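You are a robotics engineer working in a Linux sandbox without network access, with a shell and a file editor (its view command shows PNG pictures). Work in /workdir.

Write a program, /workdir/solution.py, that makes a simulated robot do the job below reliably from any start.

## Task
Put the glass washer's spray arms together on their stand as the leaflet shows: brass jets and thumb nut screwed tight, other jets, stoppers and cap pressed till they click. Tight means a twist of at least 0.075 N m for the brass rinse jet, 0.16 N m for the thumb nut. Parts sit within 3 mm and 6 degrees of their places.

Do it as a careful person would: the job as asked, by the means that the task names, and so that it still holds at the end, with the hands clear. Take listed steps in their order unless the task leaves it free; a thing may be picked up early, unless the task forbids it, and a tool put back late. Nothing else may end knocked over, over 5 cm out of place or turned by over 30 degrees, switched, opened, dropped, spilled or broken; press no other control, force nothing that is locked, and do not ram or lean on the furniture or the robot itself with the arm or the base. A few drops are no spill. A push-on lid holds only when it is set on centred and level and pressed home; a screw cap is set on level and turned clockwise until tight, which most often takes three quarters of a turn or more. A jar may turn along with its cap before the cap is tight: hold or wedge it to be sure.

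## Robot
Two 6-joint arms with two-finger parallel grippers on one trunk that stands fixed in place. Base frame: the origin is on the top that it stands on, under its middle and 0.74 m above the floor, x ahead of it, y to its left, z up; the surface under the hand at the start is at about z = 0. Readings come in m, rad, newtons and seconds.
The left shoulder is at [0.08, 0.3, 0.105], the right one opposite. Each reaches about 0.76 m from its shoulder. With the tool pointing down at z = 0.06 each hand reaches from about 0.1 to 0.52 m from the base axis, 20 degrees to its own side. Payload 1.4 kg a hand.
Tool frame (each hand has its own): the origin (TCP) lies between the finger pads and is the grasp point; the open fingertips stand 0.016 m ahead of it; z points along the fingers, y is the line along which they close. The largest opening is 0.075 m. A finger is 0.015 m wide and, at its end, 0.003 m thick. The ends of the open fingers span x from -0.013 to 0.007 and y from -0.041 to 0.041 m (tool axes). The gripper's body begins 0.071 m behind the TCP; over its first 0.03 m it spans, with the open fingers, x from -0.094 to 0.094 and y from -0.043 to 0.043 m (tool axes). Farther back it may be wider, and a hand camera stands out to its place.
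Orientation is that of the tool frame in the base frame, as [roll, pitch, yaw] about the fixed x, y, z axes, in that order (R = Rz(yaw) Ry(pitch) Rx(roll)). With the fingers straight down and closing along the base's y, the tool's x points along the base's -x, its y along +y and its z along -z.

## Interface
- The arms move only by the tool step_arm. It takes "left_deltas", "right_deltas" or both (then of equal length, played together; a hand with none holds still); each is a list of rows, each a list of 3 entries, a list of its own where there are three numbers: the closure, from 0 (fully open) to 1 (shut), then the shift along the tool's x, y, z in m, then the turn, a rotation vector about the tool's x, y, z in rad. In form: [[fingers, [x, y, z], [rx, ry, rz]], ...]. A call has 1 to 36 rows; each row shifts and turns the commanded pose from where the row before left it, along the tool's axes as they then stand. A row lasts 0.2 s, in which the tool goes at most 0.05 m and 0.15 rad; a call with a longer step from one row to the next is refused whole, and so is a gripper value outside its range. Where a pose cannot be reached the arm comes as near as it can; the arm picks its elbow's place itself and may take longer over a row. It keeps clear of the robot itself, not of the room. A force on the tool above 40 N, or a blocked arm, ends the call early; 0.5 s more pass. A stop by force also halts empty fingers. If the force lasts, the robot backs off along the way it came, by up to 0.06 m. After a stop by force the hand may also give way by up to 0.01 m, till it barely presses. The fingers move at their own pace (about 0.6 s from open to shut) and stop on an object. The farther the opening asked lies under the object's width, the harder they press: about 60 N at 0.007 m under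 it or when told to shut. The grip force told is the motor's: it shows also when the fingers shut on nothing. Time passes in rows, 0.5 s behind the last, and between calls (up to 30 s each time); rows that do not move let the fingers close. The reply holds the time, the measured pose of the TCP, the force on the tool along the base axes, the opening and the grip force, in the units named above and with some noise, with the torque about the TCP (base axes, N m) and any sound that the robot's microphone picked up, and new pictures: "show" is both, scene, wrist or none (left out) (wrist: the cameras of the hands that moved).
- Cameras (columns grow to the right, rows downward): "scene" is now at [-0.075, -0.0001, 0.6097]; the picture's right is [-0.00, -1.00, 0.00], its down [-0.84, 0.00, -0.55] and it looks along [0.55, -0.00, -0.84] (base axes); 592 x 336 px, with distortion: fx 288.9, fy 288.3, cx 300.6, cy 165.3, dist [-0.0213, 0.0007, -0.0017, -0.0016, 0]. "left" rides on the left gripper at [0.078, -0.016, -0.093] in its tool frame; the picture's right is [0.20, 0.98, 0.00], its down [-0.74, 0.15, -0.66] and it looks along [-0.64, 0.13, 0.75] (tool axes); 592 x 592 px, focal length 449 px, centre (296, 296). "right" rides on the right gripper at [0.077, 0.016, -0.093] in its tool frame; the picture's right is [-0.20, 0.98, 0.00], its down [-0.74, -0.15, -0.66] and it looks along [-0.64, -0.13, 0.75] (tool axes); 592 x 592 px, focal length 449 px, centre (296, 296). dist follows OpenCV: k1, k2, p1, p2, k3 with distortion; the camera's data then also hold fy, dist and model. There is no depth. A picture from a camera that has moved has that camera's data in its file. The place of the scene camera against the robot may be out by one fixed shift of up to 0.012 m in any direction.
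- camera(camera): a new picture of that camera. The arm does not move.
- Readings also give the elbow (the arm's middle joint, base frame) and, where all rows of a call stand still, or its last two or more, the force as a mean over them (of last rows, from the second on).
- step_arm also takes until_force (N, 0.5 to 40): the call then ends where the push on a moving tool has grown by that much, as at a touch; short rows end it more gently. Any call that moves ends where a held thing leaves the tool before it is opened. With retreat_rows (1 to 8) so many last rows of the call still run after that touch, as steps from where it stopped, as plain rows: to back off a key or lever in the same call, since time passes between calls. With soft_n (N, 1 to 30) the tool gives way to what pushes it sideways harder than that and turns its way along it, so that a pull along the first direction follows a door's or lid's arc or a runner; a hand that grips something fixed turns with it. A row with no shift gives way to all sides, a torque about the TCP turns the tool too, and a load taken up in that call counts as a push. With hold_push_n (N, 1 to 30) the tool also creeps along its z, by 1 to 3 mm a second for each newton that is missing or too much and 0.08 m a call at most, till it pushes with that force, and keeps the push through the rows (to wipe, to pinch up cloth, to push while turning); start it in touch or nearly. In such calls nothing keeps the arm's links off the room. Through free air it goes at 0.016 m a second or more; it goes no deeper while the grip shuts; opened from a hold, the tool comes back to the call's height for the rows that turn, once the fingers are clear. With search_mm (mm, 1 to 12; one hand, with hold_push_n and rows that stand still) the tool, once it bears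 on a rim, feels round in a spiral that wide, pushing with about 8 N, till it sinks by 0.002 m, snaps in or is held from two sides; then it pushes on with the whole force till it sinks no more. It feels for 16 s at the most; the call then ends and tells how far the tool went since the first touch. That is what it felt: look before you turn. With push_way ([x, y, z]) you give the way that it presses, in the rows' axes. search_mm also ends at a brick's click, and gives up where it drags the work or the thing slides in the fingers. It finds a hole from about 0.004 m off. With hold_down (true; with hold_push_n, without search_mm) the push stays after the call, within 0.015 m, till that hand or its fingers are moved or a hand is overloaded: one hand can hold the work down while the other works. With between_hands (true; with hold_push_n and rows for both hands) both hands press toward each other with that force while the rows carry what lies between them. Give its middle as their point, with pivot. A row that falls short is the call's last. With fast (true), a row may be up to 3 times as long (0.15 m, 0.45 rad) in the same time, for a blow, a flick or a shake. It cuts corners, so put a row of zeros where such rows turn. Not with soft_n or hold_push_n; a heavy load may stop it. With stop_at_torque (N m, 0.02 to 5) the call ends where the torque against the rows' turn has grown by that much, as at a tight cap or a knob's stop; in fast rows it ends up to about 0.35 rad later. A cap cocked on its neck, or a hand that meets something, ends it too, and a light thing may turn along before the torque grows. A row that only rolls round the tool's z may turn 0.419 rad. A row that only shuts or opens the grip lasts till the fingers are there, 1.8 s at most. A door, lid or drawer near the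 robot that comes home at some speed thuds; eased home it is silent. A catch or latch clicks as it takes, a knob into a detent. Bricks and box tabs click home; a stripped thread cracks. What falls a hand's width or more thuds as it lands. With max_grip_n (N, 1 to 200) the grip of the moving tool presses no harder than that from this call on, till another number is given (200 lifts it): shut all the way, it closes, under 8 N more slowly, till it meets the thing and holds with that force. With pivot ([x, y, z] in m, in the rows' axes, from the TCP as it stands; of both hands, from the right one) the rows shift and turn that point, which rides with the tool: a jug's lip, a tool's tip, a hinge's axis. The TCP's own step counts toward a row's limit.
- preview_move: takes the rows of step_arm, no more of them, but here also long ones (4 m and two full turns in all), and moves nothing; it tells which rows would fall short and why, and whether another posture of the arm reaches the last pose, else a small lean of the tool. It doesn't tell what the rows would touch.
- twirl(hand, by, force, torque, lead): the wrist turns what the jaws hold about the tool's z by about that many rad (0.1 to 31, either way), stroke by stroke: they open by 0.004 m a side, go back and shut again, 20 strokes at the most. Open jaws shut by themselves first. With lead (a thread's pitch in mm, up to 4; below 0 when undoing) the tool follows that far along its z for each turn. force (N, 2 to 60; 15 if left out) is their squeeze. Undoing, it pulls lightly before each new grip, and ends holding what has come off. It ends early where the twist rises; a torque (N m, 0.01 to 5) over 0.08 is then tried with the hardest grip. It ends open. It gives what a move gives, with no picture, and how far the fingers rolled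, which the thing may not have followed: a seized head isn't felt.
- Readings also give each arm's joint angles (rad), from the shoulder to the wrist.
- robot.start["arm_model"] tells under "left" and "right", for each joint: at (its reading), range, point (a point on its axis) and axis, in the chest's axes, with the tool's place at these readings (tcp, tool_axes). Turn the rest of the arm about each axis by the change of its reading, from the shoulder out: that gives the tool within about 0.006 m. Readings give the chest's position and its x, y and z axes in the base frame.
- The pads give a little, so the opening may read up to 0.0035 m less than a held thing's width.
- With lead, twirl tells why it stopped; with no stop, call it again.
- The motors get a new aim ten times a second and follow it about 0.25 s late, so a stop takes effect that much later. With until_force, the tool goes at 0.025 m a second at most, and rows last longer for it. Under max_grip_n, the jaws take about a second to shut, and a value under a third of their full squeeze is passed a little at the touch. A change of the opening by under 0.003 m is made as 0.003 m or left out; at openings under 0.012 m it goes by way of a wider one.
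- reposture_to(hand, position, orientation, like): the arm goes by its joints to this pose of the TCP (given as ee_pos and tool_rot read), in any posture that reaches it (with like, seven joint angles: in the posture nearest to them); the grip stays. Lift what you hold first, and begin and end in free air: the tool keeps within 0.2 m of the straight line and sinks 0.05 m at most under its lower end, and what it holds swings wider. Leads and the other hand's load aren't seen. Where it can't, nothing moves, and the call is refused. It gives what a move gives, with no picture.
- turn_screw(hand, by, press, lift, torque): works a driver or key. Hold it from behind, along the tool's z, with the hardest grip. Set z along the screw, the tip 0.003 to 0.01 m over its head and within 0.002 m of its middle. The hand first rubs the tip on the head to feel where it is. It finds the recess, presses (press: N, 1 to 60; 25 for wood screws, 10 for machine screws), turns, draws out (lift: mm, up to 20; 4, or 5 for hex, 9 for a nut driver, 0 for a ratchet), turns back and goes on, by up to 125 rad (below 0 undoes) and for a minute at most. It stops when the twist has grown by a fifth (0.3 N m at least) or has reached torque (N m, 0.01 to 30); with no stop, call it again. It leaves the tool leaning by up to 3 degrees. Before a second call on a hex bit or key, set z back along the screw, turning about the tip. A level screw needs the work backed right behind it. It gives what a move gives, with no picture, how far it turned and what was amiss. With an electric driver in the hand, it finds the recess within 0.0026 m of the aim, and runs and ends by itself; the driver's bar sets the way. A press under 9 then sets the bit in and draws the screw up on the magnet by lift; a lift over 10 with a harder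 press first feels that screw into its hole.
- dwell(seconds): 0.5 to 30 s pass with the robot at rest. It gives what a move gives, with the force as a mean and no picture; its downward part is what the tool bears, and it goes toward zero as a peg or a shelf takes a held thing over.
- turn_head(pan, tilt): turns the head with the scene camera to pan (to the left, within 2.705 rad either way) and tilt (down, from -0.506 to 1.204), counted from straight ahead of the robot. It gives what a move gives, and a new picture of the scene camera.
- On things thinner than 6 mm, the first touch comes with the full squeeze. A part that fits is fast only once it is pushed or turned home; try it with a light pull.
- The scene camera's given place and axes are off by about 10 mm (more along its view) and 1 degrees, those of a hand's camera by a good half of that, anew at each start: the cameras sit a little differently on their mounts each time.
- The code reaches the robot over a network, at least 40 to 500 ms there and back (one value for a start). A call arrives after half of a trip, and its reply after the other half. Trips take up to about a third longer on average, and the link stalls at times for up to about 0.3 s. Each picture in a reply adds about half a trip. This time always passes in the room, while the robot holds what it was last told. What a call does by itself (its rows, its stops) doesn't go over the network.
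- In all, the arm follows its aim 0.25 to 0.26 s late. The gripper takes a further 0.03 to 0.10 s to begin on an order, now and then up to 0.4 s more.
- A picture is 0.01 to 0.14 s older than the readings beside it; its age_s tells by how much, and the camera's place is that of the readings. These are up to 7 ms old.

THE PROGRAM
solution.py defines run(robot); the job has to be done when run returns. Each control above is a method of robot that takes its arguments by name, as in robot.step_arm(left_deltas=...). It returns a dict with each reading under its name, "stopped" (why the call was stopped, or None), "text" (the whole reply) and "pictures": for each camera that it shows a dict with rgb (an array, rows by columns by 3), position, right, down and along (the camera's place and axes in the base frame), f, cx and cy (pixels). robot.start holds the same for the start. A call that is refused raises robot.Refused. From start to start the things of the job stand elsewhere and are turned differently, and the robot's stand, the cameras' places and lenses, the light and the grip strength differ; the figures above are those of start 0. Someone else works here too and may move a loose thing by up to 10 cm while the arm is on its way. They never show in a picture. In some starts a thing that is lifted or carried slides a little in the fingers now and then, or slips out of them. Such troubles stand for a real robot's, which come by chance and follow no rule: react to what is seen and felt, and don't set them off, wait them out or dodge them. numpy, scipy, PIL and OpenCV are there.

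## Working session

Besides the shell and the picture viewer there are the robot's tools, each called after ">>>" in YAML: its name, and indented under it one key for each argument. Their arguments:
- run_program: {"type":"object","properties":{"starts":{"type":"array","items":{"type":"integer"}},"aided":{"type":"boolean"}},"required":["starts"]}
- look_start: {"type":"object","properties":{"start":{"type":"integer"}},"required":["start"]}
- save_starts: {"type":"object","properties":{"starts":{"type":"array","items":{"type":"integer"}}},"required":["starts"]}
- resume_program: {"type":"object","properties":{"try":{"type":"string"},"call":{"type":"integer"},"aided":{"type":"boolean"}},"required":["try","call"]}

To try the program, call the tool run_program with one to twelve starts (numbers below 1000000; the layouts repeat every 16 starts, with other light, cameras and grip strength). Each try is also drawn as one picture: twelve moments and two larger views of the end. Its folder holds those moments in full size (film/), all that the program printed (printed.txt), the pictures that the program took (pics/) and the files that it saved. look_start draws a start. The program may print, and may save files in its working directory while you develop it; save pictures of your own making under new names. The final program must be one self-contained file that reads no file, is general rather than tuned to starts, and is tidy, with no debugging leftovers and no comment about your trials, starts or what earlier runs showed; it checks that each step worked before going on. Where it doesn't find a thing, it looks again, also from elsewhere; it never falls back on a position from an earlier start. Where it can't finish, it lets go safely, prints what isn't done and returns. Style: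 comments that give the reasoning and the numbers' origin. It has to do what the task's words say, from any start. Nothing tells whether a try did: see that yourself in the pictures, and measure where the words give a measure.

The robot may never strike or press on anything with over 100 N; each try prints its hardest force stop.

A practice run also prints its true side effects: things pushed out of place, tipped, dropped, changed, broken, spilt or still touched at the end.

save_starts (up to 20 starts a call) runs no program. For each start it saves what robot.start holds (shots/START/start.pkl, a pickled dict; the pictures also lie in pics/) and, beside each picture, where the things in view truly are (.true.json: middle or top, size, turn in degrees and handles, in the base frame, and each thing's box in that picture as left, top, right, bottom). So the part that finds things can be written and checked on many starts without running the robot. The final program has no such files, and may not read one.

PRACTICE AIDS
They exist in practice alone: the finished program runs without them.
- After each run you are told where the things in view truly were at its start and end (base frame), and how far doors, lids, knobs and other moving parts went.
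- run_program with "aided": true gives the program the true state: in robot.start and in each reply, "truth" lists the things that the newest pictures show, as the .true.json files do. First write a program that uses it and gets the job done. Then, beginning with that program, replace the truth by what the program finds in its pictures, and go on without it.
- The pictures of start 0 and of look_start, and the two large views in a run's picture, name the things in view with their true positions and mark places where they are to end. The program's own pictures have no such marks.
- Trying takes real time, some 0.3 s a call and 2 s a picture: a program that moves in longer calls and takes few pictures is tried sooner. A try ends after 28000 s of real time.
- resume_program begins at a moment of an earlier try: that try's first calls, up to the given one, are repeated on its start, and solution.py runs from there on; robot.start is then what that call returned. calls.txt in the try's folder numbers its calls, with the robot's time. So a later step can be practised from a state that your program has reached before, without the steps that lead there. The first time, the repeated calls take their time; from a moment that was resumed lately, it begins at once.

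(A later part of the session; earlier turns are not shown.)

```bash
cd /workdir && cat src/70_hands.py src/75_plan.py
```

```text
# ---------------------------------------------------------------- looking, reaching and grasping

DOWN = np.diag([-1., 1, -1])
PAD = np.array([1.5, 0, 11]) * MM  # the middle of the pads, 5 mm short of their tips
LEANS = np.arange(-170, 181, 10) * DEG
SPINS = np.arange(24) * 15 * DEG
ROOM = 12 * MM  # by which the fingers open wider than a part
PARKED = np.array([-1.05, .05, 1.3, 1.25, np.pi / 2, 0])  # high, and turned out to the arm's own side
HOVER = 12 * MM  # from this far above its host a held part doesn't hide it from the camera


def attitude(yaw, lean):
    """The tool's axes: straight down, leant so that the camera sinks, and turned about the upright."""
    return rot(np.multiply.outer(yaw, UP)) @ rot(np.multiply.outer(lean, -EY)) @ DOWN


@functools.cache
def holds(kind):
    """Each lean and grip height for this kind of part, and the tool's poses on the part for them at each spin."""
    leans, grips = np.array(list(itertools.product(LEANS, kind.grips))).T
    R = attitude(SPINS, leans[:, None])
    return leans, grips, frame(R, grips[:, None, None] * UP - R @ PAD)


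class Hands:
    """Both arms at work in the world: safe travel, search, and picking and putting parts."""

    def __init__(self, robot):
        self.robot, self.arms = robot, [Arm(robot, hand) for hand in ('right', 'left')]
        self.world = self.busy = None

    def look(self, arm, near=None, within=.06):
        """Takes in a picture of this hand's camera, and searches it for parts about a place."""
        view = self.world.take_in(arm, arm.picture())
        if near is not None:
            self.world.search(view, near, within)
        return view

    def on_spindle(self, pose):
        return norm((pose - self.world.stand.pose)[:2, 3]) < 8 * MM

    def overview(self):
        """A picture of the scene camera with both arms out of its way."""
        if self.busy:
            self.travel(self.busy, PARKED)
        return self.robot.turn_head(pan=0, tilt=.88)['pictures']['scene']

    def survey(self):
        picture = self.overview()
        self.world.follow_stand(picture)
        self.world.glance(picture)

    def begin(self):
        """Finds the furniture and calibrates the arms; all over again if the stand was moved meanwhile."""
        for arm in self.arms:
            high = arm.angles - [0, .3, 0, 0, 0, 0]
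            arm.follow(np.vstack([np.linspace(arm.angles, high, 8), np.linspace(high, PARKED, 30)]), .04)
        picture = self.overview()
        for _ in range(3):
            self.world = World(self.arms)
            self.world.locate_furniture(picture)
            for arm in self.arms[::-1]:
                self.calibrate(arm)
            first, picture = picture, self.overview()
            before, after = (World.sweep(View(shot), STAND).pose for shot in (first, picture))
            if norm(before[:2, 3] - after[:2, 3]) < 6 * MM and abs(np.cross(before[:3, 0], after[:3, 0])[2]) < .04:
                break
        self.world.glance(picture)

    def calibrate(self, arm):
        """Three looks at the stand, which has the clearest edges, from different postures."""
        away = self.world.stand.pose[:3, 3] - arm.chain.points[0]
        for short, swing, roll in (.05, 0, 0), (.09, -.2 * arm.side, -.7 * arm.side), (.02, .15 * arm.side, 0):
            azimuth = np.arctan2(away[1], away[0]) + swing
            place = arm.chain.points[0] * [1, 1, 0] + (norm(away[:2]) - short) * heading(azimuth) + .19 * UP
            poses = frame(rot(np.outer(np.arange(10, 50, 5) * DEG, np.cross(heading(azimuth), UP)))
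                          @ attitude(azimuth + roll, 0), place)
            self.travel(arm, poses[np.argmax(arm.chain.slack(arm.angles_for(poses)) > .1)])
            self.look(arm)

    def travel(self, arm, goal, opening=None):
        """Goes to a pose, or to joint angles, by the shortest of some ever higher ways that is clear."""
        if self.busy not in (None, arm):
            self.travel(self.busy, PARKED)
        self.busy = arm
        end = arm.angles_for(goal) if goal.ndim > 1 else goal
        if arm.chain.slack(end) < .012:
            raise Setback('a pose is out of reach')
        if goal is PARKED and norm(end - arm.angles) < .1:
            return
        lift = 0
        if arm.held:  # it first rises straight off a peg, out of a socket, or off the spindle
            part = arm.pose @ arm.held.pose
            lift = max(.025, self.on_spindle(part) * ((SPINDLE_TOP + 14) * MM - part[2, 3]))
        points = self.world.obstacles(arm.pose_at(np.linspace(arm.angles, end, 9))[:, :3, 3], detail=0)

        def upwards(q, height):
            path = arm.angles_for(raised(arm.pose_at(q), np.arange(0, height + 1e-6, .01)))
            return np.vstack([q, path[np.cumprod(arm.chain.slack(path) > .03) > 0][1:]])

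        ways = []
        for rise, fall, swing in itertools.product((0, .04, .1), (0, .04, .1), (0, .12, .25, .4, .6)):
            out, back = upwards(arm.angles, rise + lift), upwards(end, fall)[::-1]
            share = np.linspace(0, 1, 26)[1:-1, None]
            middle = out[-1] + (back[0] - out[-1]) * (3 - 2 * share) * share ** 2
            middle[:, 1] -= swing * np.sin(np.pi * share[:, 0]) ** .7  # the shoulder lifts the whole arm
            ways.append((rise + fall + .6 * swing, np.vstack([out, middle, back])[1:]))
        best = None
        for length, path in sorted(ways, key=lambda way: way[0]):
            q = np.vstack([arm.angles, path])
            gap = np.minimum(*arm.gaps(q, max(arm.width, opening or 0), points, self.world.floor, arm.held)[:2])
            gone = np.r_[0, np.cumsum(norm(np.diff(arm.pose_at(q)[:, :3, 3], axis=0), axis=1))]
            wanted = np.minimum(20 * MM, np.minimum(gap[0] + .1 * gone, gap[-1] + .1 * (gone[-1] - gone)) - 2 * MM)
            lack = max(0, (wanted - gap).max())
            if best is None or lack < best[0]:
                best = lack, path, gap
            if not lack:
                break
        lack, path, gap = best
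        if lack and gap[1:-1].min() < min(0, gap[0], gap[-1]) - 2 * MM and not arm.held and goal is not PARKED:
            raise Setback('no way is clear')
        arm.opening = arm.opening if opening is None else opening
        arm.go(path, np.clip(1.6 * np.minimum(gap[1:], gap[:-1]), .014, .04))

    def explore(self, found, near=None, looks=24):
        """Looks over the table until found() holds, each time from where most is to be seen that wasn't yet."""
        world = self.world
        cells = np.mgrid[-.05:.66:.02, -.8:.5:.02, .01:.02].reshape(3, -1).T
        if near is None:
            apart = np.min([norm(np.maximum(np.abs(cells - board.pose[:3, 3])[:, :2] - BOARD_HALF, 0), axis=1)
                            for board in world.boards], 0)
        else:
            apart = norm(cells - near, axis=1)
        worth = 1 / (1 + (apart / .06) ** 4)
        for thing in world.loose():  # what only the scene camera has seen may well be something else
            worth[norm(cells - thing.middle, axis=1) < .02] += 20 * (near is None and not thing.score)
        worth[cKDTree(world.obstacles(cells, world.loose() + [world.stand], 0)).query(cells)[0] < .02] *= .05
        options = []
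        for arm in self.arms:
            grid = np.array([(azimuth * DEG, *reach, roll) for azimuth in range(-90, 91, 15) for roll in (0, -1.7, 1.7)
                             for reach in ((.2, 0), (.26, 0), (.32, .1), (.39, .25), (.46, .45))])
            azimuth, radius, lean, roll = grid.T
            poses = frame(rot(lean[:, None] * np.cross(heading(azimuth), UP)) @ attitude(azimuth + roll, 0),
                          arm.chain.points[0] * [1, 1, 0] + radius[:, None] * heading(azimuth) + .14 * UP)
            q = arm.angles_for(poses)
            poses, q = poses[arm.chain.slack(q) > .06], q[arm.chain.slack(q) > .06]
            gap = arm.gaps(q, .075, world.obstacles(poses[:, :3, 3], detail=0), world.floor)[0]
            view = View(self.robot.start['pictures'][arm.hand])
            view.pose = arm.camera
            view.free[view.silhouette([Thing(body, arm.pose @ frame(p=side * .0375 * EY))
                                       for body, side in zip(FINGERS, (1, -1))] + [Thing(RAIL, arm.pose)], 22)] = 0
            view.free[:22] = view.free[-22:] = view.free[:, :22] = view.free[:, -22:] = 0
            for k in np.flatnonzero(gap > .02):
                view.pose = poses[k] @ arm.mount
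                options.append((arm, q[k], view.shows(cells) & (view.scale(cells) > 1350)))
        for _ in range(looks):
            if found():
                return True
            k = np.argmax([worth @ seen / (2 + norm((q - arm.angles) * [1.5, 1, 1, 0, 1, 1]) + 3 * (arm is not self.busy))
                           for arm, q, seen in options])
            arm, q, seen = options.pop(k)
            try:
                self.travel(arm, q, .075)
            except Setback:
                continue
            self.look(arm, arm.pose[:3, 3], 1)
            worth[seen] *= .06
        return found()




# ---------------------------------------------------------------- choosing how to hold a part

SCREW_GRIP = 10.5 * MM  # a height of the pads over the seat that suits the part all the way down its thread
REGRASP = 3  # what setting a part down and taking it anew costs, in the units of strain()
AWKWARD = 7  # in the same units: rather than take a part at such a cost, the hand first pushes it elsewhere
FORK = 9 * MM  # a round part that is pushed stays between finger tips this far apart


class Seat:
    """A place for a kind of part, in the axes of the thing that takes it, and how it is put there.

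    The part must find its way in `depth` above the seat, and is clear of its host from `clear` on. All in mm.
    """

    def __init__(self, kind, how, host, at, depth, clear, R=np.eye(3)):
        self.kind, self.how, self.host, self.depth, self.clear = kind, how, host, depth * MM, clear * MM
        self.place = frame(R, np.array(at) * MM)

    @property
    def pose(self):
        return self.host.pose @ self.place


class Planner:
    """Weighs all holds on a part by how well they suit both where it lies and where it is to go."""

    def __init__(self, world):
        self.world, self.failures = world, []

    def strain(self, arm, poses, opening, rises, points, own=None):
        """What it costs to have the tool at each of these heights above each pose; infinite where it can't be.

        Joints near their stops, a leaning tool, little room round the hand, a blocked view and having gone wrong
        before all add to it.
        """
        shape, poses = poses.shape[:-2], poses.reshape(-1, 4, 4)
        cost = np.full((len(rises), len(poses)), np.inf)
        alive = np.flatnonzero((poses[:, 2, 2] < -.45) & (np.abs(poses[:, 2, 1]) < .6))
        for row, rise in zip(cost, rises):
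            if len(alive):
                q = arm.angles_for(raised(poses[alive], rise))
                slack = arm.chain.slack(q)
                alive, q, slack = (values[slack > .04] for values in (alive, q, slack))
            if len(alive):
                gap, height, sight = arm.gaps(q, opening, points, self.world.floor)
                if own is not None:  # the part itself is meant to be no farther than ROOM / 2 from the pads
                    gap = np.minimum(gap, 1.5 * arm.gaps(q, opening, own, self.world.floor)[0])
                row[alive] = (np.maximum(0, 1 - slack / .25) ** 2 * 2 + (1 + poses[alive, 2, 2]) * 2
                              + np.maximum(0, 1 - gap / (7 * MM)) ** 2 * 4 + np.maximum(0, 1 - height / (4 * MM)) ** 2 * 2
                              + (rise >= rises[1]) * np.clip(1 - sight / (4 * MM), 0, 1))
                row[alive[(gap < -2 * MM) | (height < .3 * MM)]] = np.inf
                alive = alive[np.isfinite(row[alive])]
        for other, pose in self.failures:
            cost += 1.5 * (other is arm) * (norm(offset(poses, pose).reshape(-1, 2, 3), axis=2) < [.02, .5]).all(1)
        return np.maximum.accumulate(cost).reshape((len(rises),) + shape)

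    def taking(self, arm, thing, *same):
        """The cost of each hold on a part where it lies."""
        kind = thing.kind
        points = self.world.obstacles(thing.middle, [thing, *same])
        own = apply(thing.pose, kind.few_dots)
        cost = self.strain(arm, thing.pose @ holds(kind)[2], kind.width + ROOM, (.035, .012, 0), points, own)[-1]
        return cost + (kind is BRASS_JET) * np.abs(np.sin(3 * SPINS))

    def putting(self, arm, seat, poses):
        """The cost of each of these tool poses for a part on its seat, and how far above it the hand must let go."""
        rises = np.r_[seat.clear + HOVER, np.linspace(max(0, seat.depth - 9 * MM), 0, int(seat.depth / .012) + 1)]
        points = self.world.obstacles(seat.pose[:3, 3])
        cost = self.strain(arm, poses, seat.kind.width + .7 * ROOM, rises, points)[1:]
        cost = cost + ((rises[1:] / (30 * MM)) ** 2).reshape((-1,) + (1,) * (cost.ndim - 1))
        cost, rise = cost.min(0), rises[1:][cost.argmin(0)]
        if seat.how == 'screw':  # a first turn before letting go starts the thread
            cost = cost + np.isinf(np.roll(cost, cost.shape[-1] // 4, -1))
        return cost, rise

    def stroking(self, arm, seat, poses, points):
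        """The cost of having the tool at each of these poses about a part on its thread, and of coming down to it."""
        opening = seat.kind.width + ROOM
        return [self.strain(arm, poses, opening, rises, points)[-1] for rises in ((2 * MM, 0), (.022, .01, 0))]

    def strokes(self, thing, seat):
        """The best arm, first tool pose and sweep for turning a part: one to three flats of a hexagon a stroke."""
        leans, options = np.arange(-20, 41, 5)[:, None] * DEG, []
        R = attitude(SPINS, leans)
        poses = frame(level(thing.pose)[:3, :3], seat.pose[:3, 3] + SCREW_GRIP * UP) @ frame(R, -R @ PAD)
        points = self.world.obstacles(thing.middle, [thing])
        for arm in self.world.arms:
            there, coming = self.stroking(arm, seat, poses, points)
            ahead = np.maximum.accumulate([np.roll(there, k, -1) for k in range(13)])
            for flats in 1, 2, 3:
                cost = ahead[4 * flats] + coming / 2 + (leans / (8 * DEG)) ** 2 + 6 / flats + (arm.side > 0)
                cost = cost + 99 * (thing.kind is BRASS_JET) * np.abs(np.sin(3 * SPINS))
                options.append((cost.min(), arm, poses.reshape(-1, 4, 4)[cost.argmin()], flats * np.pi / 3))
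        cost, *best = min(options, key=lambda option: option[0])
        if not cost < 60:
            raise Setback(f'no hand can turn the {thing.kind.name}')
        return best

    def finishing(self, arm, seat):
        """The cost of putting a part on its seat from each hold. A round part may be turned on the way."""
        leans, _, poses = holds(seat.kind)
        cost = self.putting(arm, seat, seat.pose @ poses)[0]
        cost = cost + (leans[:, None] / DEG / {'slip': 60, 'rest': np.inf, 'press': 22, 'screw': 22}[seat.how]) ** 2
        if seat.kind.long:
            return np.minimum(cost, np.roll(cost, len(SPINS) // 2, 1))
        return np.broadcast_to(cost.min(1, keepdims=True), cost.shape)

    def rests(self, kind):
        """The seats on a bare spot of the table that both arms reach well: upright, then lying in several directions."""
        spots = np.mgrid[.16:.3:.01, -.2:.12:.01, :1].reshape(3, -1).T
        room = cKDTree(self.world.obstacles(spots, detail=0)[:, :2]).query(spots[:, :2])[0]
        room[self.world.floor(spots, .03) > 0] = 0
        spot = spots[np.argmax(np.minimum(room, .09) - .1 * norm(spots - [.22, 0, 0], axis=1))]
        lying = [rot(yaw * UP) @ rot(np.pi / 2 * EY) for yaw in SPINS[::3]] * (not kind.long and not kind.two_way)
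        return [Seat(kind, 'rest', Thing(None, frame(p=spot)), (0, 0, -(kind.corners @ R[2]).min() / MM), 0, 0, R)
                for R in [np.eye(3)] + lying]

    @staticmethod
    def tips(rest):
        """The angles by which a part may be let go askew on a rest and will fall into place, and what each costs.

        A stopper on its narrow stem topples at 19 degrees, all else at over 30.
        """
        most = 0 if rest.kind.long else 1 if rest.kind is STOPPER and rest.pose[2, 2] > .5 else 2
        steps = np.arange(-most, most + 1)
        return steps * (LEANS[1] - LEANS[0]), 1.5 * (steps / max(most, 1)) ** 2

    def setting_down(self, arm, rest):
        """The cost of setting the held part down on a rest, the tool's pose for that, and the part's afterwards."""
        (tips, extra), places = self.tips(rest), rest.pose @ frame(rot(np.outer(SPINS, UP)))
        R = rot(np.outer(tips, EY))[:, None]
        poses = arm.grounded(places @ inv(arm.held.pose) @ frame(R, PAD - R @ PAD))
        cost = self.putting(arm, rest, poses)[0] + extra[:, None]
        tip, spin = np.unravel_index(cost.argmin(), cost.shape)
        return cost.min(), poses[tip, spin], places[spin]

    def choose(self, things, seat):
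        """The best part to take and what that costs; the arm, what each hold costs it later, and where the part
        goes next: to its seat, or to a rest on the way there.

        The table lets the hand lean 50 degrees one way and 30 the other. So a part that stands on its head is first
        laid on its side, and one that lies may first be stood up.
        """
        arms = self.world.arms
        goals, after = [seat], [np.array([self.finishing(arm, seat) for arm in arms])]
        for thing in things:
            if thing.kind.two_way and abs(thing.pose[2, 2]) < .5:  # either end may become its top
                thing.pose = min(thing.pose, thing.flipped, key=lambda pose: np.min(
                    after[0] + [self.taking(arm, Thing(thing.kind, pose), thing) for arm in arms]))
        take = np.array([[self.taking(arm, thing) for arm in arms] for thing in things])
        unsure = np.array([2 * (thing.score < .42) for thing in things]).reshape(-1, 1, 1, 1, 1)
        for rest in self.rests(seat.kind):
            if (take[:, None] + np.array(after)).min() < take.min() + after[0].min() + REGRASP * min(len(goals), 2):
                break
            there = np.array([self.finishing(arm, rest) for arm in arms])
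            askew = np.min([np.roll(there, round(tip / (LEANS[1] - LEANS[0])) * len(seat.kind.grips), 1) + extra
                            for tip, extra in zip(*self.tips(rest))], 0)
            goals.append(rest)
            after.append(askew + REGRASP + (there + np.min(after[:2], 0)).min())
        total = take[:, None] + np.array(after) + unsure
        if not np.isfinite(total.min()):
            return max(things, key=lambda thing: thing.score), np.inf, None, None, None
        which, goal, arm, *hold = np.unravel_index(total.argmin(), total.shape)
        return things[which], take[(which, arm, *hold)], arms[arm], after[goal][arm], goals[goal]

    def shoving(self, thing):
        """The best arm, first tool pose and shift for pushing a part to where there is more room, if there is one."""
        world, start, own = self.world, thing.middle, apply(thing.pose, thing.kind.few_dots)
        radius, points = norm((thing.dots - start)[:, :2], axis=1).max(), world.obstacles(start, [thing])
        lengths = np.arange(0, .14, .01)
        paths = start + lengths[:, None] * heading(SPINS)[:, None]
        about = np.vstack([points, ROBOT.dots])
        room = cKDTree(about[about[:, 2] < .06, :2]).query(paths[..., :2])[0]
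        floor = world.floor(paths, .7 * radius)
        # A part can be pushed off a board, but not onto one.
        clear = (room > min(room[0, 0], radius + 5 * MM) - 2 * MM) & (np.diff(floor, prepend=floor[0, 0]) <= 0)
        worth = np.minimum(room, .06) - 2 * (world.floor(paths, .03) - world.floor(paths, -.01)) - .08 * lengths
        worth = np.where(np.cumprod(clear, 1) * (lengths > .02), worth - worth[0, 0], -1)
        # The flat side of the fingers leads, or else their slanting back, leant till it is steep.
        back, lean, roll, height = np.array([(back, lean + 35 * back, *rest) for back in (0, 1) for lean, *rest in
                                             itertools.product((-15, 0, 15), range(-36, 37, 9), (3.5, 11))]).T
        options = [(np.inf, None)]
        for k in np.flatnonzero(worth.max(1) > 0):
            shift = paths[k, worth[k].argmax()] - start
            R = attitude(SPINS[k] + np.pi * (1 - back), lean * DEG) @ rot(np.outer(roll * DEG, EX))
            tips = (start - unit(shift) * (radius + 8 * MM)) * [1, 1, 0] + np.outer(
                world.floor(start, -.5 * radius) + height * MM + FORK / 2 * np.abs(np.sin(roll * DEG)), UP)
            poses = frame(R, tips - R @ (PAD + 5 * MM * UP))
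            for arm in world.arms:
                cost = self.strain(arm, poses, FORK, (.035, .012, 0), points, own)[-1]
                for share in np.linspace(0, 1, 5)[1:] * np.isfinite(cost).any():
                    cost = np.maximum(cost, self.strain(arm, nudge(poses, np.r_[share * shift, 0, 0, 0]), FORK, (0, 0), points)[0])
                cost = cost + back + height / 7 + (roll / 40) ** 2 + ((lean - 35 * back) / 20) ** 2 - 150 * worth[k].max()
                options.append((cost.min(), (arm, poses[cost.argmin()], shift)))
        return min(options, key=lambda option: option[0])[1]
```

```bash
cd /workdir && cat src/60_world.py
```

```text
# ---------------------------------------------------------------- what is where

LOCAL_DOUBT = spread(.6, .15)  # of a hand's pose, what a calibration of the links leaves unexplained
FIT_DOUBT = spread(.25, .1)  # of a fitted pose, from the errors of the shapes themselves
ON_TABLE = spread((15, 15, .2), (.05, .05, 4))
ZONES = {STAND: ((.18, .46), (-.28, .1), (0, 180)),  # the x, y and turn in which each large thing is sought
         ARM_BOARD: ((.24, .42), (.12, .38), (-15, 16)), JET_BOARD: ((.24, .42), (-.53, -.28), (-15, 16)),
         TUB: ((.2, .4), (.42, .66), (-6, 7)), LEAFLET: ((.44, .6), (-.22, .12), (-9, 10))}
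INVENTORY = {RING: 3, WASH_ARM: 1, SLEEVE: 1, RINSE_ARM: 1, BLUE_JET: 4, ORANGE_JET: 2, STOPPER: 2, BRASS_JET: 4,
             NUT: 1, CAP: 1}


class Head:
    """The scene camera, as an owner of errors like an arm."""

    def __init__(self, picture):
        self.camera = camera_pose(picture)

    def correct(self, change):
        self.camera = nudge(self.camera, change)

    def rates(self):
        return np.eye(6)


class World:
    """One Kalman filter over the errors of the cameras' poses and the poses of all things.

    Whatever a picture shows thus both locates that thing and calibrates the arm that took the picture.
    """

    def __init__(self, arms):
        self.arms, self.cover, self.slots, self.built = arms, np.zeros((0, 0)), {}, []
        for arm in arms:
            arm.uncalibrate()
            self.enter(arm, arm.doubt())

    @property
    def things(self):
        return [owner for owner in self.slots if isinstance(owner, Thing)]

    def loose(self, kind=None):
        return [thing for thing in self.things
                if isinstance(thing.kind, Part) and kind in (None, thing.kind) and thing not in self.built]

    def enter(self, owner, doubt):
        self.slots[owner] = np.arange(len(doubt)) + len(self.cover)
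        self.cover = block_diag(self.cover, doubt)
        return owner

    def attach(self, thing, host, doubt):
        """Enters a thing that sits on another, and so shares what isn't known about that one's pose."""
        self.enter(thing, doubt)
        share = np.eye(len(self.cover))
        share[np.ix_(self.slots[thing], self.slots[host])] = lever(thing.pose[:3, 3] - host.pose[:3, 3])
        self.cover = share @ self.cover @ share.T
        thing.host = host
        self.built.append(thing)
        return thing

    def load_of(self, thing):
        """A thing and all that sits on it."""
        things = [thing]
        for other in self.built:
            things += [other] * (other.host in things)
        return things

    def loosen(self, thing, doubt):
        """Allows for a move of a thing, together with all that sits on it."""
        share = np.zeros((len(self.cover), 6))
        for other in self.load_of(thing):
            share[self.slots[other]] = lever(other.pose[:3, 3] - thing.pose[:3, 3])
        self.cover += share @ doubt @ share.T

    def forget(self, thing):
        gone, self.built = self.slots.pop(thing), [other for other in self.built if other is not thing]
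        self.cover = np.delete(np.delete(self.cover, gone, 0), gone, 1)
        self.slots = {owner: slot - 6 * (slot[0] > gone[0]) for owner, slot in self.slots.items()}

    def sight(self, view, thing):
        """How the thing's pose as the camera sees it depends on the filter's state."""
        H = np.zeros((6, len(self.cover)))
        H[:, self.slots[view.owner]] = -lever(thing.pose[:3, 3] - view.eye) @ view.owner.rates()
        if thing in self.slots:
            H[:, self.slots[thing]] = np.eye(6)
        return H

    def in_front(self, view, point, radius, but=None):
        """The things that may hide something of a ball."""
        way = point - view.eye
        return [thing for thing in self.things if thing is not but and not norm(
            np.cross(thing.middle - view.eye, unit(way))) > thing.kind.radius + radius]

    def observe(self, view, thing, least=.3):
        """Fits a known thing and, if that share of its edges is there, learns from it. Returns the fit."""
        H = self.sight(view, thing)
        doubt, gap = H @ self.cover @ H.T + FIT_DOUBT, 3 + 2 * thing.kind.long
        others = self.in_front(view, thing.middle, thing.kind.radius, thing)
        fit = view.find(thing.kind, thing.pose, doubt, gap, others)
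        if fit.score < .55 and thing not in self.built:  # perhaps it was nudged, or placed wrongly from a poor view
            nudged = spread((4, 4, 3), 2) if isinstance(thing.kind, Part) else spread((4, 4, .2), (.05, .05, 1))
            wider = view.find(thing.kind, thing.pose, doubt + nudged, gap, others)
            if wider.score > max(fit.score + .12, least + .1) and wider.all_round > .3:
                self.loosen(thing, nudged)
                fit, doubt = wider, doubt + nudged
        if fit.score > least:
            gain = self.cover @ H.T @ inv(np.eye(6) + fit.info @ doubt)
            change = gain @ (fit.info @ offset(fit.pose, thing.pose) + fit.pull)
            self.cover -= gain @ fit.info @ H @ self.cover
            self.cover = (self.cover + self.cover.T) / 2
            for owner, slot in self.slots.items():
                owner.correct(change[slot])
            view.pose = view.owner.camera
        return fit

    def head_view(self, picture):
        view = View(picture)
        view.owner, view.pose, view.fits = self.head, self.head.camera, {}
        return view

    @staticmethod
    def sweep(view, body):
        """Tries a large thing all over its end of the table, in a picture of the scene camera."""
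        xs, ys, yaws = ZONES[body]
        places = np.array(list(itertools.product(np.arange(*xs, 6 * MM), np.arange(*ys, 6 * MM), [0])))
        found = []
        for R in rot(np.outer(np.arange(*yaws, 3) * DEG, UP)):
            points, ways = view.edges(body, frame(R, places.mean(0)), 4, ())
            points, ways = points[::1 + len(points) // 90], ways[::1 + len(points) // 90]
            merit = view.match(points, ways, frame(R, places), 1) / len(points)
            found.append((merit.max(), frame(R, places[merit.argmax()])))
        fits = [view.fit(body, M, spread((5, 5, 8), (.7, .7, 2)), gap=3)
                for _, M in sorted(found, key=lambda pair: -pair[0])[:5]]
        return max(fits, key=lambda fit: fit.score)

    def locate_furniture(self, picture):
        self.head = self.enter(Head(picture), spread(10, 1))
        view, things = self.head_view(picture), []
        for body in ZONES:
            things.append(self.enter(Thing(body, level(self.sweep(view, body).pose)), ON_TABLE))
            self.observe(view, things[-1], .2)
        self.stand, *self.boards, self.tub, self.leaflet = things

    def follow_stand(self, picture):
        """Whether the scene camera shows the stand in another place than was thought; it is then entered there."""
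        view, stand = self.head_view(picture), self.stand
        here, best = view.fit(STAND, stand.pose, spread((2, 2, 2), .5), gap=3), self.sweep(view, STAND)
        pose = level(best.pose)
        if pose[:3, 0] @ stand.pose[:3, 0] < 0:  # it looks the same from both sides
            pose = pose @ frame(rot(np.pi * UP))
        moved = best.score > here.score + .05 and (np.abs(offset(pose, stand.pose)) > [.006] * 3 + [.04] * 3).any()
        if moved:
            change = pose @ inv(stand.pose)
            for thing in self.load_of(stand):
                thing.pose = change @ thing.pose
            self.loosen(stand, ON_TABLE)
        return moved

    def floor(self, points, margin=0):
        """The height of the table, a board or the stand's foot under these points."""
        plates = [(board, BOARD_HALF) for board in self.boards] + [(self.stand, half) for half in FOOT_HALVES]
        on = [(np.abs(apply(inv(thing.pose), points)[..., :2]) < half + margin).all(-1) for thing, half in plates]
        return np.any(on, 0) * BOARD_TOP

    def obstacles(self, around, but=(), detail=.05):
        """Points on all that a hand working about these places could meet; they lie closer near the first."""
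        around = np.reshape(around, (-1, 3))
        things = [thing for thing in self.things if thing not in (*but, *self.boards)] + self.fixtures()
        points = []
        for thing in things:
            few = apply(thing.pose, thing.kind.few_dots)
            points.append(few)
            if norm(few - around[0], axis=1).min() < detail:
                points.append(thing.dots[norm(thing.dots - around[0], axis=1) < detail])
        points = np.vstack(points)
        return points[(points[:, 2] > 3 * MM) & (cKDTree(around).query(points)[0] < .25)]

    def fixtures(self):
        return [Thing(body, board.pose) for body, board in zip((ARM_FIXTURES, JET_FIXTURES), self.boards)]

    def take_in(self, arm, picture):
        """Learns from a picture of this hand's camera about every known thing in it."""
        # What the calibration leaves unexplained changes smoothly with the posture.
        kept = min(.97, np.exp(-norm(arm.q - arm.looked_from) / .6))
        local, arm.looked_from = self.slots[arm][48:], arm.q
        self.cover[local] *= kept
        self.cover[:, local] *= kept
        self.cover[np.ix_(local, local)] += (1 - kept ** 2) * LOCAL_DOUBT
        arm.correct(np.r_[np.zeros(48), (kept - 1) * arm.error[48:]])
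        view = View(picture)
        view.owner, view.pose, view.fits = arm, arm.camera, {}
        hand = arm.fingers() + [Thing(RAIL, arm.pose)]
        if arm.held:
            self.check_hold(view, arm)
            hand.append(Thing(arm.held.kind, arm.pose @ arm.held.pose))
        view.free[view.silhouette(hand, 4)] = 0
        view.fields.clear()
        shown = {thing: view.shows(apply(thing.pose, thing.kind.dots[::7])).mean()
                 for thing in self.things if thing not in (self.tub, self.leaflet)}
        for thing in sorted(shown, key=lambda thing: -shown[thing] * view.scale(thing.middle) * thing.kind.radius):
            if shown[thing] > .1 and view.scale(thing.middle) > (600 if thing.kind.long else 1300):
                view.fits[thing] = self.observe(view, thing, .4 if thing.kind.long else .5)
        return view

    def check_hold(self, view, arm):
        """Measures how the held part sits between the pads, where it may have slid or tipped since the last look."""
        held, turn = arm.held, np.kron(np.eye(2), arm.pose[:3, :3])
        fits, others = [], [*arm.fingers(), self.stand, *self.built]
        for slide in spread((.3, .05, .3), (.2, 1, .2)), spread((3, .2, 3), (1, 8, 1)):
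            doubt = turn @ (held.doubt + slide) @ turn.T
            fit = view.find(held.kind, arm.pose @ held.pose, doubt, 3 + 2 * held.kind.long, others)
            fits.append((fit.score - .06 * len(fits), fit, doubt))
        held.score, fit, doubt = max(fits, key=lambda entry: entry[0])
        if held.score > .3:
            held.pose, held.doubt = inv(arm.pose) @ fit.pose, turn.T @ inv(inv(doubt) + fit.info / 4) @ turn

    def seeds(self, view, least):
        """Places within the arms' reach where something at least that round shows, the roundest first."""
        step, blur, finest = (1, 0, 0) if view.owner is self.head else (3, 2, 1150)
        uv = np.mgrid[:view.free.shape[1]:step, :view.free.shape[0]:step].T.astype(float)
        points = view.ground(uv, .015)
        scale = view.scale(points)
        reach = np.min([norm(points - arm.chain.points[0], axis=2) for arm in self.arms], 0)
        searched = (view.free > 0) & ~view.silhouette([self.tub, self.leaflet])
        searched = searched[::step, ::step] & (scale > finest) & (reach < .62) & (reach > .08)
        angles, merit = np.arange(14) * 2 * np.pi / 14, np.zeros(scale.shape, np.float32)
        for radius in 7.5 * MM, 10.5 * MM, 15.5 * MM:
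            circle = uv[searched, None] + radius * scale[searched, None, None] * heading(angles)[:, :2]
            found = sample(view.field(blur), circle).reshape(len(circle), 28) @ heading(2 * angles)[:, :2].ravel() / 14
            merit[searched] = np.maximum(merit[searched], found)
        peaks = (merit > least) & (merit == cv2.dilate(merit, np.ones((7, 7))))
        # A part lies on the bare table or a board; round patches of cloths and of the room have none about them.
        colours = view.colours[::step, ::step]
        bare = (norm(colours[..., :2], axis=2) < .12) & (colours[..., 2] > -.8) | (self.floor(view.ground(uv, 0)) > 0)
        circle = uv[peaks, None] + .022 * scale[peaks, None, None] * heading(angles)[:, :2]
        free = sample(view.free, circle)
        peaks[peaks] = (sample(bare.astype(np.float32), circle / step) * free).sum(1) > .45 * free.sum(1)
        return points[peaks][np.argsort(-merit[peaks])]

    def explains(self, view, point):
        """Whether a known thing is what shows at this point."""
        beyond, on_foot = view.ground(view.project(point), np.array([[-.01], [.011]]))
        return any(norm(np.cross(thing.middle - point, unit(point - view.eye))) < .012
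                   or thing.hides(on_foot if thing is self.stand else beyond, view.eye)[0]
                   for thing in self.in_front(view, point, .01) if thing not in self.boards)

    def locate_arm(self, view, kind, hubs):
        """Tries a spray arm in all directions about each of these places."""
        turns, doubt = rot(np.outer(np.arange(0, 180, 2) * DEG, UP)), spread((4, 4, 8), (3, 3, 2))
        points, ways = kind.outline(.5 * UP, 6 * MM)
        poses = np.array([frame(turns, view.ground(view.project(hub), height + .02) - .02 * UP)
                          for hub in hubs for height in (.006, .017)]).reshape(-1, 4, 4)  # lying, or in its cradles
        fits = [view.fit(kind, M, doubt, reaches=(3, 2, 2), gap=2)
                for M in poses[np.argsort(-view.match(points, ways, poses, 0))[:8]]]
        best = max(fits, key=lambda fit: fit.score, default=Fit(None))
        if best.score > .35:
            thing = self.enter(Thing(kind, best.pose), doubt)
            thing.score = self.observe(view, thing).score

    def glance(self, picture):
        """Enters what the scene camera shows. A small part is six pixels wide there: a guess, to be checked."""
        view = self.head_view(picture)
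        for thing in [self.stand, *self.boards]:
            self.observe(view, thing)
        seeds = self.seeds(view, .66)
        for kind in WASH_ARM, RINSE_ARM:
            known = [thing for thing in self.things if thing.kind is kind]
            if not known or known[0] not in self.built and self.observe(view, known[0]).score < .35:
                for thing in known:
                    self.forget(thing)
                self.locate_arm(view, kind, [point for point in seeds if not self.explains(view, point)])
        fixtures = cKDTree(np.vstack([thing.dots for thing in self.fixtures()]))
        for point in seeds:
            uv = view.project(point)
            *hue, shade = np.median(sample(view.colours, uv + heading(np.arange(8.))[:, :2] * view.scale(point) * 5 * MM), 0)
            kind = min((BLUE_JET, ORANGE_JET, CAP, BRASS_JET, STOPPER), key=lambda kind: norm(hue - .7 * kind.hue))
            on_blue = self.floor(point) and point[1] > self.stand.pose[1, 3]  # dark and blue shows through holes there
            if on_blue and kind in (BLUE_JET, STOPPER) or kind is STOPPER and shade > -.8:
                if fixtures.query(point)[0] < .008:
                    continue
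                kind = max((RING, NUT, SLEEVE), key=lambda kind: next(self.rough_fits(kind, view, uv))[0])
            if not self.explains(view, point):
                middle = view.ground(uv, self.floor(point) + .7 * kind.height) - .7 * kind.height * UP
                self.enter(Thing(kind, frame(p=middle)), spread((5, 5, 1), (2, 2, 20)))

    def rests(self, kind, view, uv):
        """The poses in which a part that shows about at this pixel may rest, each with its doubt."""
        flat, leaning = spread((3, 3, .3), (.5, .5, 12)), spread((3, 3, 2), (8, 8, 12))
        round_about = rot(np.outer(np.arange(12) * 30 * DEG, UP))
        spins = rot(np.outer([0, 20, 40] if kind is BRASS_JET else [0], DEG * UP))
        ways = [(R, flat) for R in spins]
        if not kind.two_way:
            ways += [(R @ rot(np.pi * EY), flat) for R in spins]
        ways += [(R @ rot(np.pi / 2 * EY) @ rot(30 * DEG * UP), spread((3, 3, .5), (2, 2, 12)))
                 for R in round_about[:0 if kind in (RING, NUT) else 6 if kind.two_way else 12]]
        ways += [(rot(yaw * 45 * DEG * UP) @ rot(24 * DEG * EY), leaning) for yaw in range(8)]
        for floor in {float(self.floor(view.ground(uv, .015), margin)) for margin in (-.016, .016)}:
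            for R, doubt in ways:
                half = -((kind.dots - kind.middle) @ R[2]).min()  # what looks roundest is its middle or its top
                yield frame(R, view.ground(uv, floor + 1.5 * half) - half / 2 * UP - R @ kind.middle), doubt

    def rough_fits(self, kind, view, uv):
        """(merit, pose, doubt) for each way in which this kind could lie at the pixel."""
        slack, grid = int(np.clip(.7 * MM * view.scale(view.ground(uv, 0)), 0, 3)), np.arange(-6, 7, 2) * MM
        for M, doubt in self.rests(kind, view, uv):
            yaws = np.arange(-10, 11, 10) * DEG if abs(M[2, 2]) < .5 else [0]
            poses = nudge(M @ frame(p=kind.middle), list(itertools.product(grid, grid, [0], [0], [0], yaws)))
            poses = poses @ frame(p=-kind.middle)
            points, ways = view.edges(kind, M, 5, ())
            merit = view.cover(points, ways, poses, slack) / (len(points) + 5)
            yield merit.max(), poses[merit.argmax()], doubt

    def identify(self, view, point, known=None):
        """The small part that best explains what shows about there, and the doubt of its resting pose.

        If a part is known to be there, many more of the ways in which it could lie are followed up.
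        """
        uv, scale = view.project(point), view.scale(point)
        *hue, shade = np.median(sample(view.colours, uv + np.mgrid[-2:3, -2:3].T * 2.5 * MM * scale), (0, 1))
        H = self.sight(view, Thing(None, frame(p=point)))
        unsure = H @ self.cover @ H.T * np.outer(*[[0, 0, 1, 1, 1, 0]] * 2) + FIT_DOUBT + spread((0, 0, 1.5), 0)
        coloured = min((BLUE_JET, ORANGE_JET, CAP, BRASS_JET), key=lambda kind: norm(hue - kind.hue))
        kinds = [kind for kind in (coloured, STOPPER, RING, SLEEVE, NUT)
                 if norm(hue - kind.hue) < kind.hue_range + .17 and shade < kind.shade[1] + .15]
        rough = sorted(((*entry, kind) for kind in kinds for entry in self.rough_fits(kind, view, uv)),
                       key=lambda entry: -entry[0])
        others = self.in_front(view, point, NUT.radius, known)

        def refined(M, doubt, kind):
            fit = view.find(kind, M, doubt + unsure, 3, others)
            thing = Thing(kind, fit.pose)
            thing.score, thing.scale = self.merit(view, thing, fit) * (abs(fit.pose[2, 2] - M[2, 2]) < .25), scale
            thing.pose = nudge(M, offset(fit.pose, M) * (np.diag(doubt) > [0, 0, 1e-6, .002, .002, 0]))
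            return thing, doubt

        # A round outline fits any blob roughly, so those of parts on their side get their own share of the tries.
        standing, lying = ([entry for entry in rough if (abs(entry[1][2, 2]) < .5) == side] for side in (False, True))
        more = [entry for entry in standing[5:] + lying[3:] if known and entry[3] is known.kind]
        best = Thing(None, None), None
        for merit, *entry in standing[:5] + lying[:3] + sorted(more, key=lambda entry: -entry[0])[:14]:
            if (merit > .2 or known) and best[0].score < .75:
                best = max(best, refined(*entry), key=lambda pair: pair[0].score)
        thing, doubt = best
        if thing.kind and not thing.kind.two_way:  # upside down it has nearly the same outline
            best = max(best, refined(thing.flipped, doubt, thing.kind), key=lambda pair: pair[0].score)
        return best if best[0].score > .27 else (Thing(None, None), None)

    @staticmethod
    def merit(view, thing, fit):
        """How well a fitted part explains the picture: its edges are there, no others, and the colour is right."""
        dots = thing.dots
        dots = dots[view.shows(dots) & ~thing.hides(dots + unit(view.eye - dots) * MM, view.eye)]
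        if len(dots) < 10 or fit.score < .3:
            return 0
        inner = np.argsort(norm(view.project(dots) - view.project(thing.middle), axis=1))[:len(dots) * 2 // 3]
        *hue, shade = np.median(sample(view.colours, view.project(dots[inner])), 0)
        if norm(hue - thing.kind.hue) > thing.kind.hue_range or not thing.kind.shade[0] < shade < thing.kind.shade[1]:
            return 0
        return .28 * (fit.score + fit.all_round + 2 * fit.closed) - .4 * view.strays(thing)

    def adopt(self, view, thing, doubt):
        """Enters a newly found part, unless a better one already fills its room; those that are worse go."""
        inside = thing.middle + (thing.dots - thing.middle) * .7
        rivals = [other for other in self.loose() if cKDTree(inside).query(
            other.middle + (other.dots - other.middle) * .7)[0].min() < 2.5 * MM]
        if all(other.score + other.kind.radius < thing.score + thing.kind.radius for other in rivals):
            for other in rivals:
                self.forget(other)
            view.fits[thing] = self.observe(view, self.enter(thing, doubt))

    def recheck(self, view, thing, merit):
        """Tries all other ways that a known part could lie, and drops it if it isn't there."""
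        new, doubt = self.identify(view, thing.middle, thing)
        if new.score > merit + .04 or merit < .25:
            self.forget(thing)
            if new.kind:
                self.adopt(view, new, doubt)
        else:
            thing.score, thing.scale = merit, view.scale(thing.middle)

    def search(self, view, near, within):
        """Brings the list of small loose parts about a place up to date with this picture."""
        for thing in self.loose():
            if not thing.kind.long and norm(thing.middle - near) < within and thing in view.fits and thing in self.slots and self.in_view(view, thing) > .8:
                merit = self.merit(view, thing, view.fits[thing])
                if merit < .25 or merit < .7 and view.scale(thing.middle) > 1.2 * thing.scale:
                    self.recheck(view, thing, merit)
                elif merit > thing.score:
                    thing.score, thing.scale = merit, view.scale(thing.middle)
        for point in self.seeds(view, .34)[:25]:
            if norm(point - near) < within and not self.explains(view, point):
                thing, doubt = self.identify(view, point)
                if thing.score > .3 and self.in_view(view, thing) > .6:
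                    self.adopt(view, thing, doubt)

    def in_view(self, view, thing):
        """The share of a thing that neither the hand nor other things hide."""
        dots = thing.dots[::5]
        seen = view.shows(dots)
        for other in self.in_front(view, thing.middle, thing.kind.radius, thing):
            if other not in self.boards:
                seen &= ~other.hides(dots, view.eye)
        return seen.mean()
```

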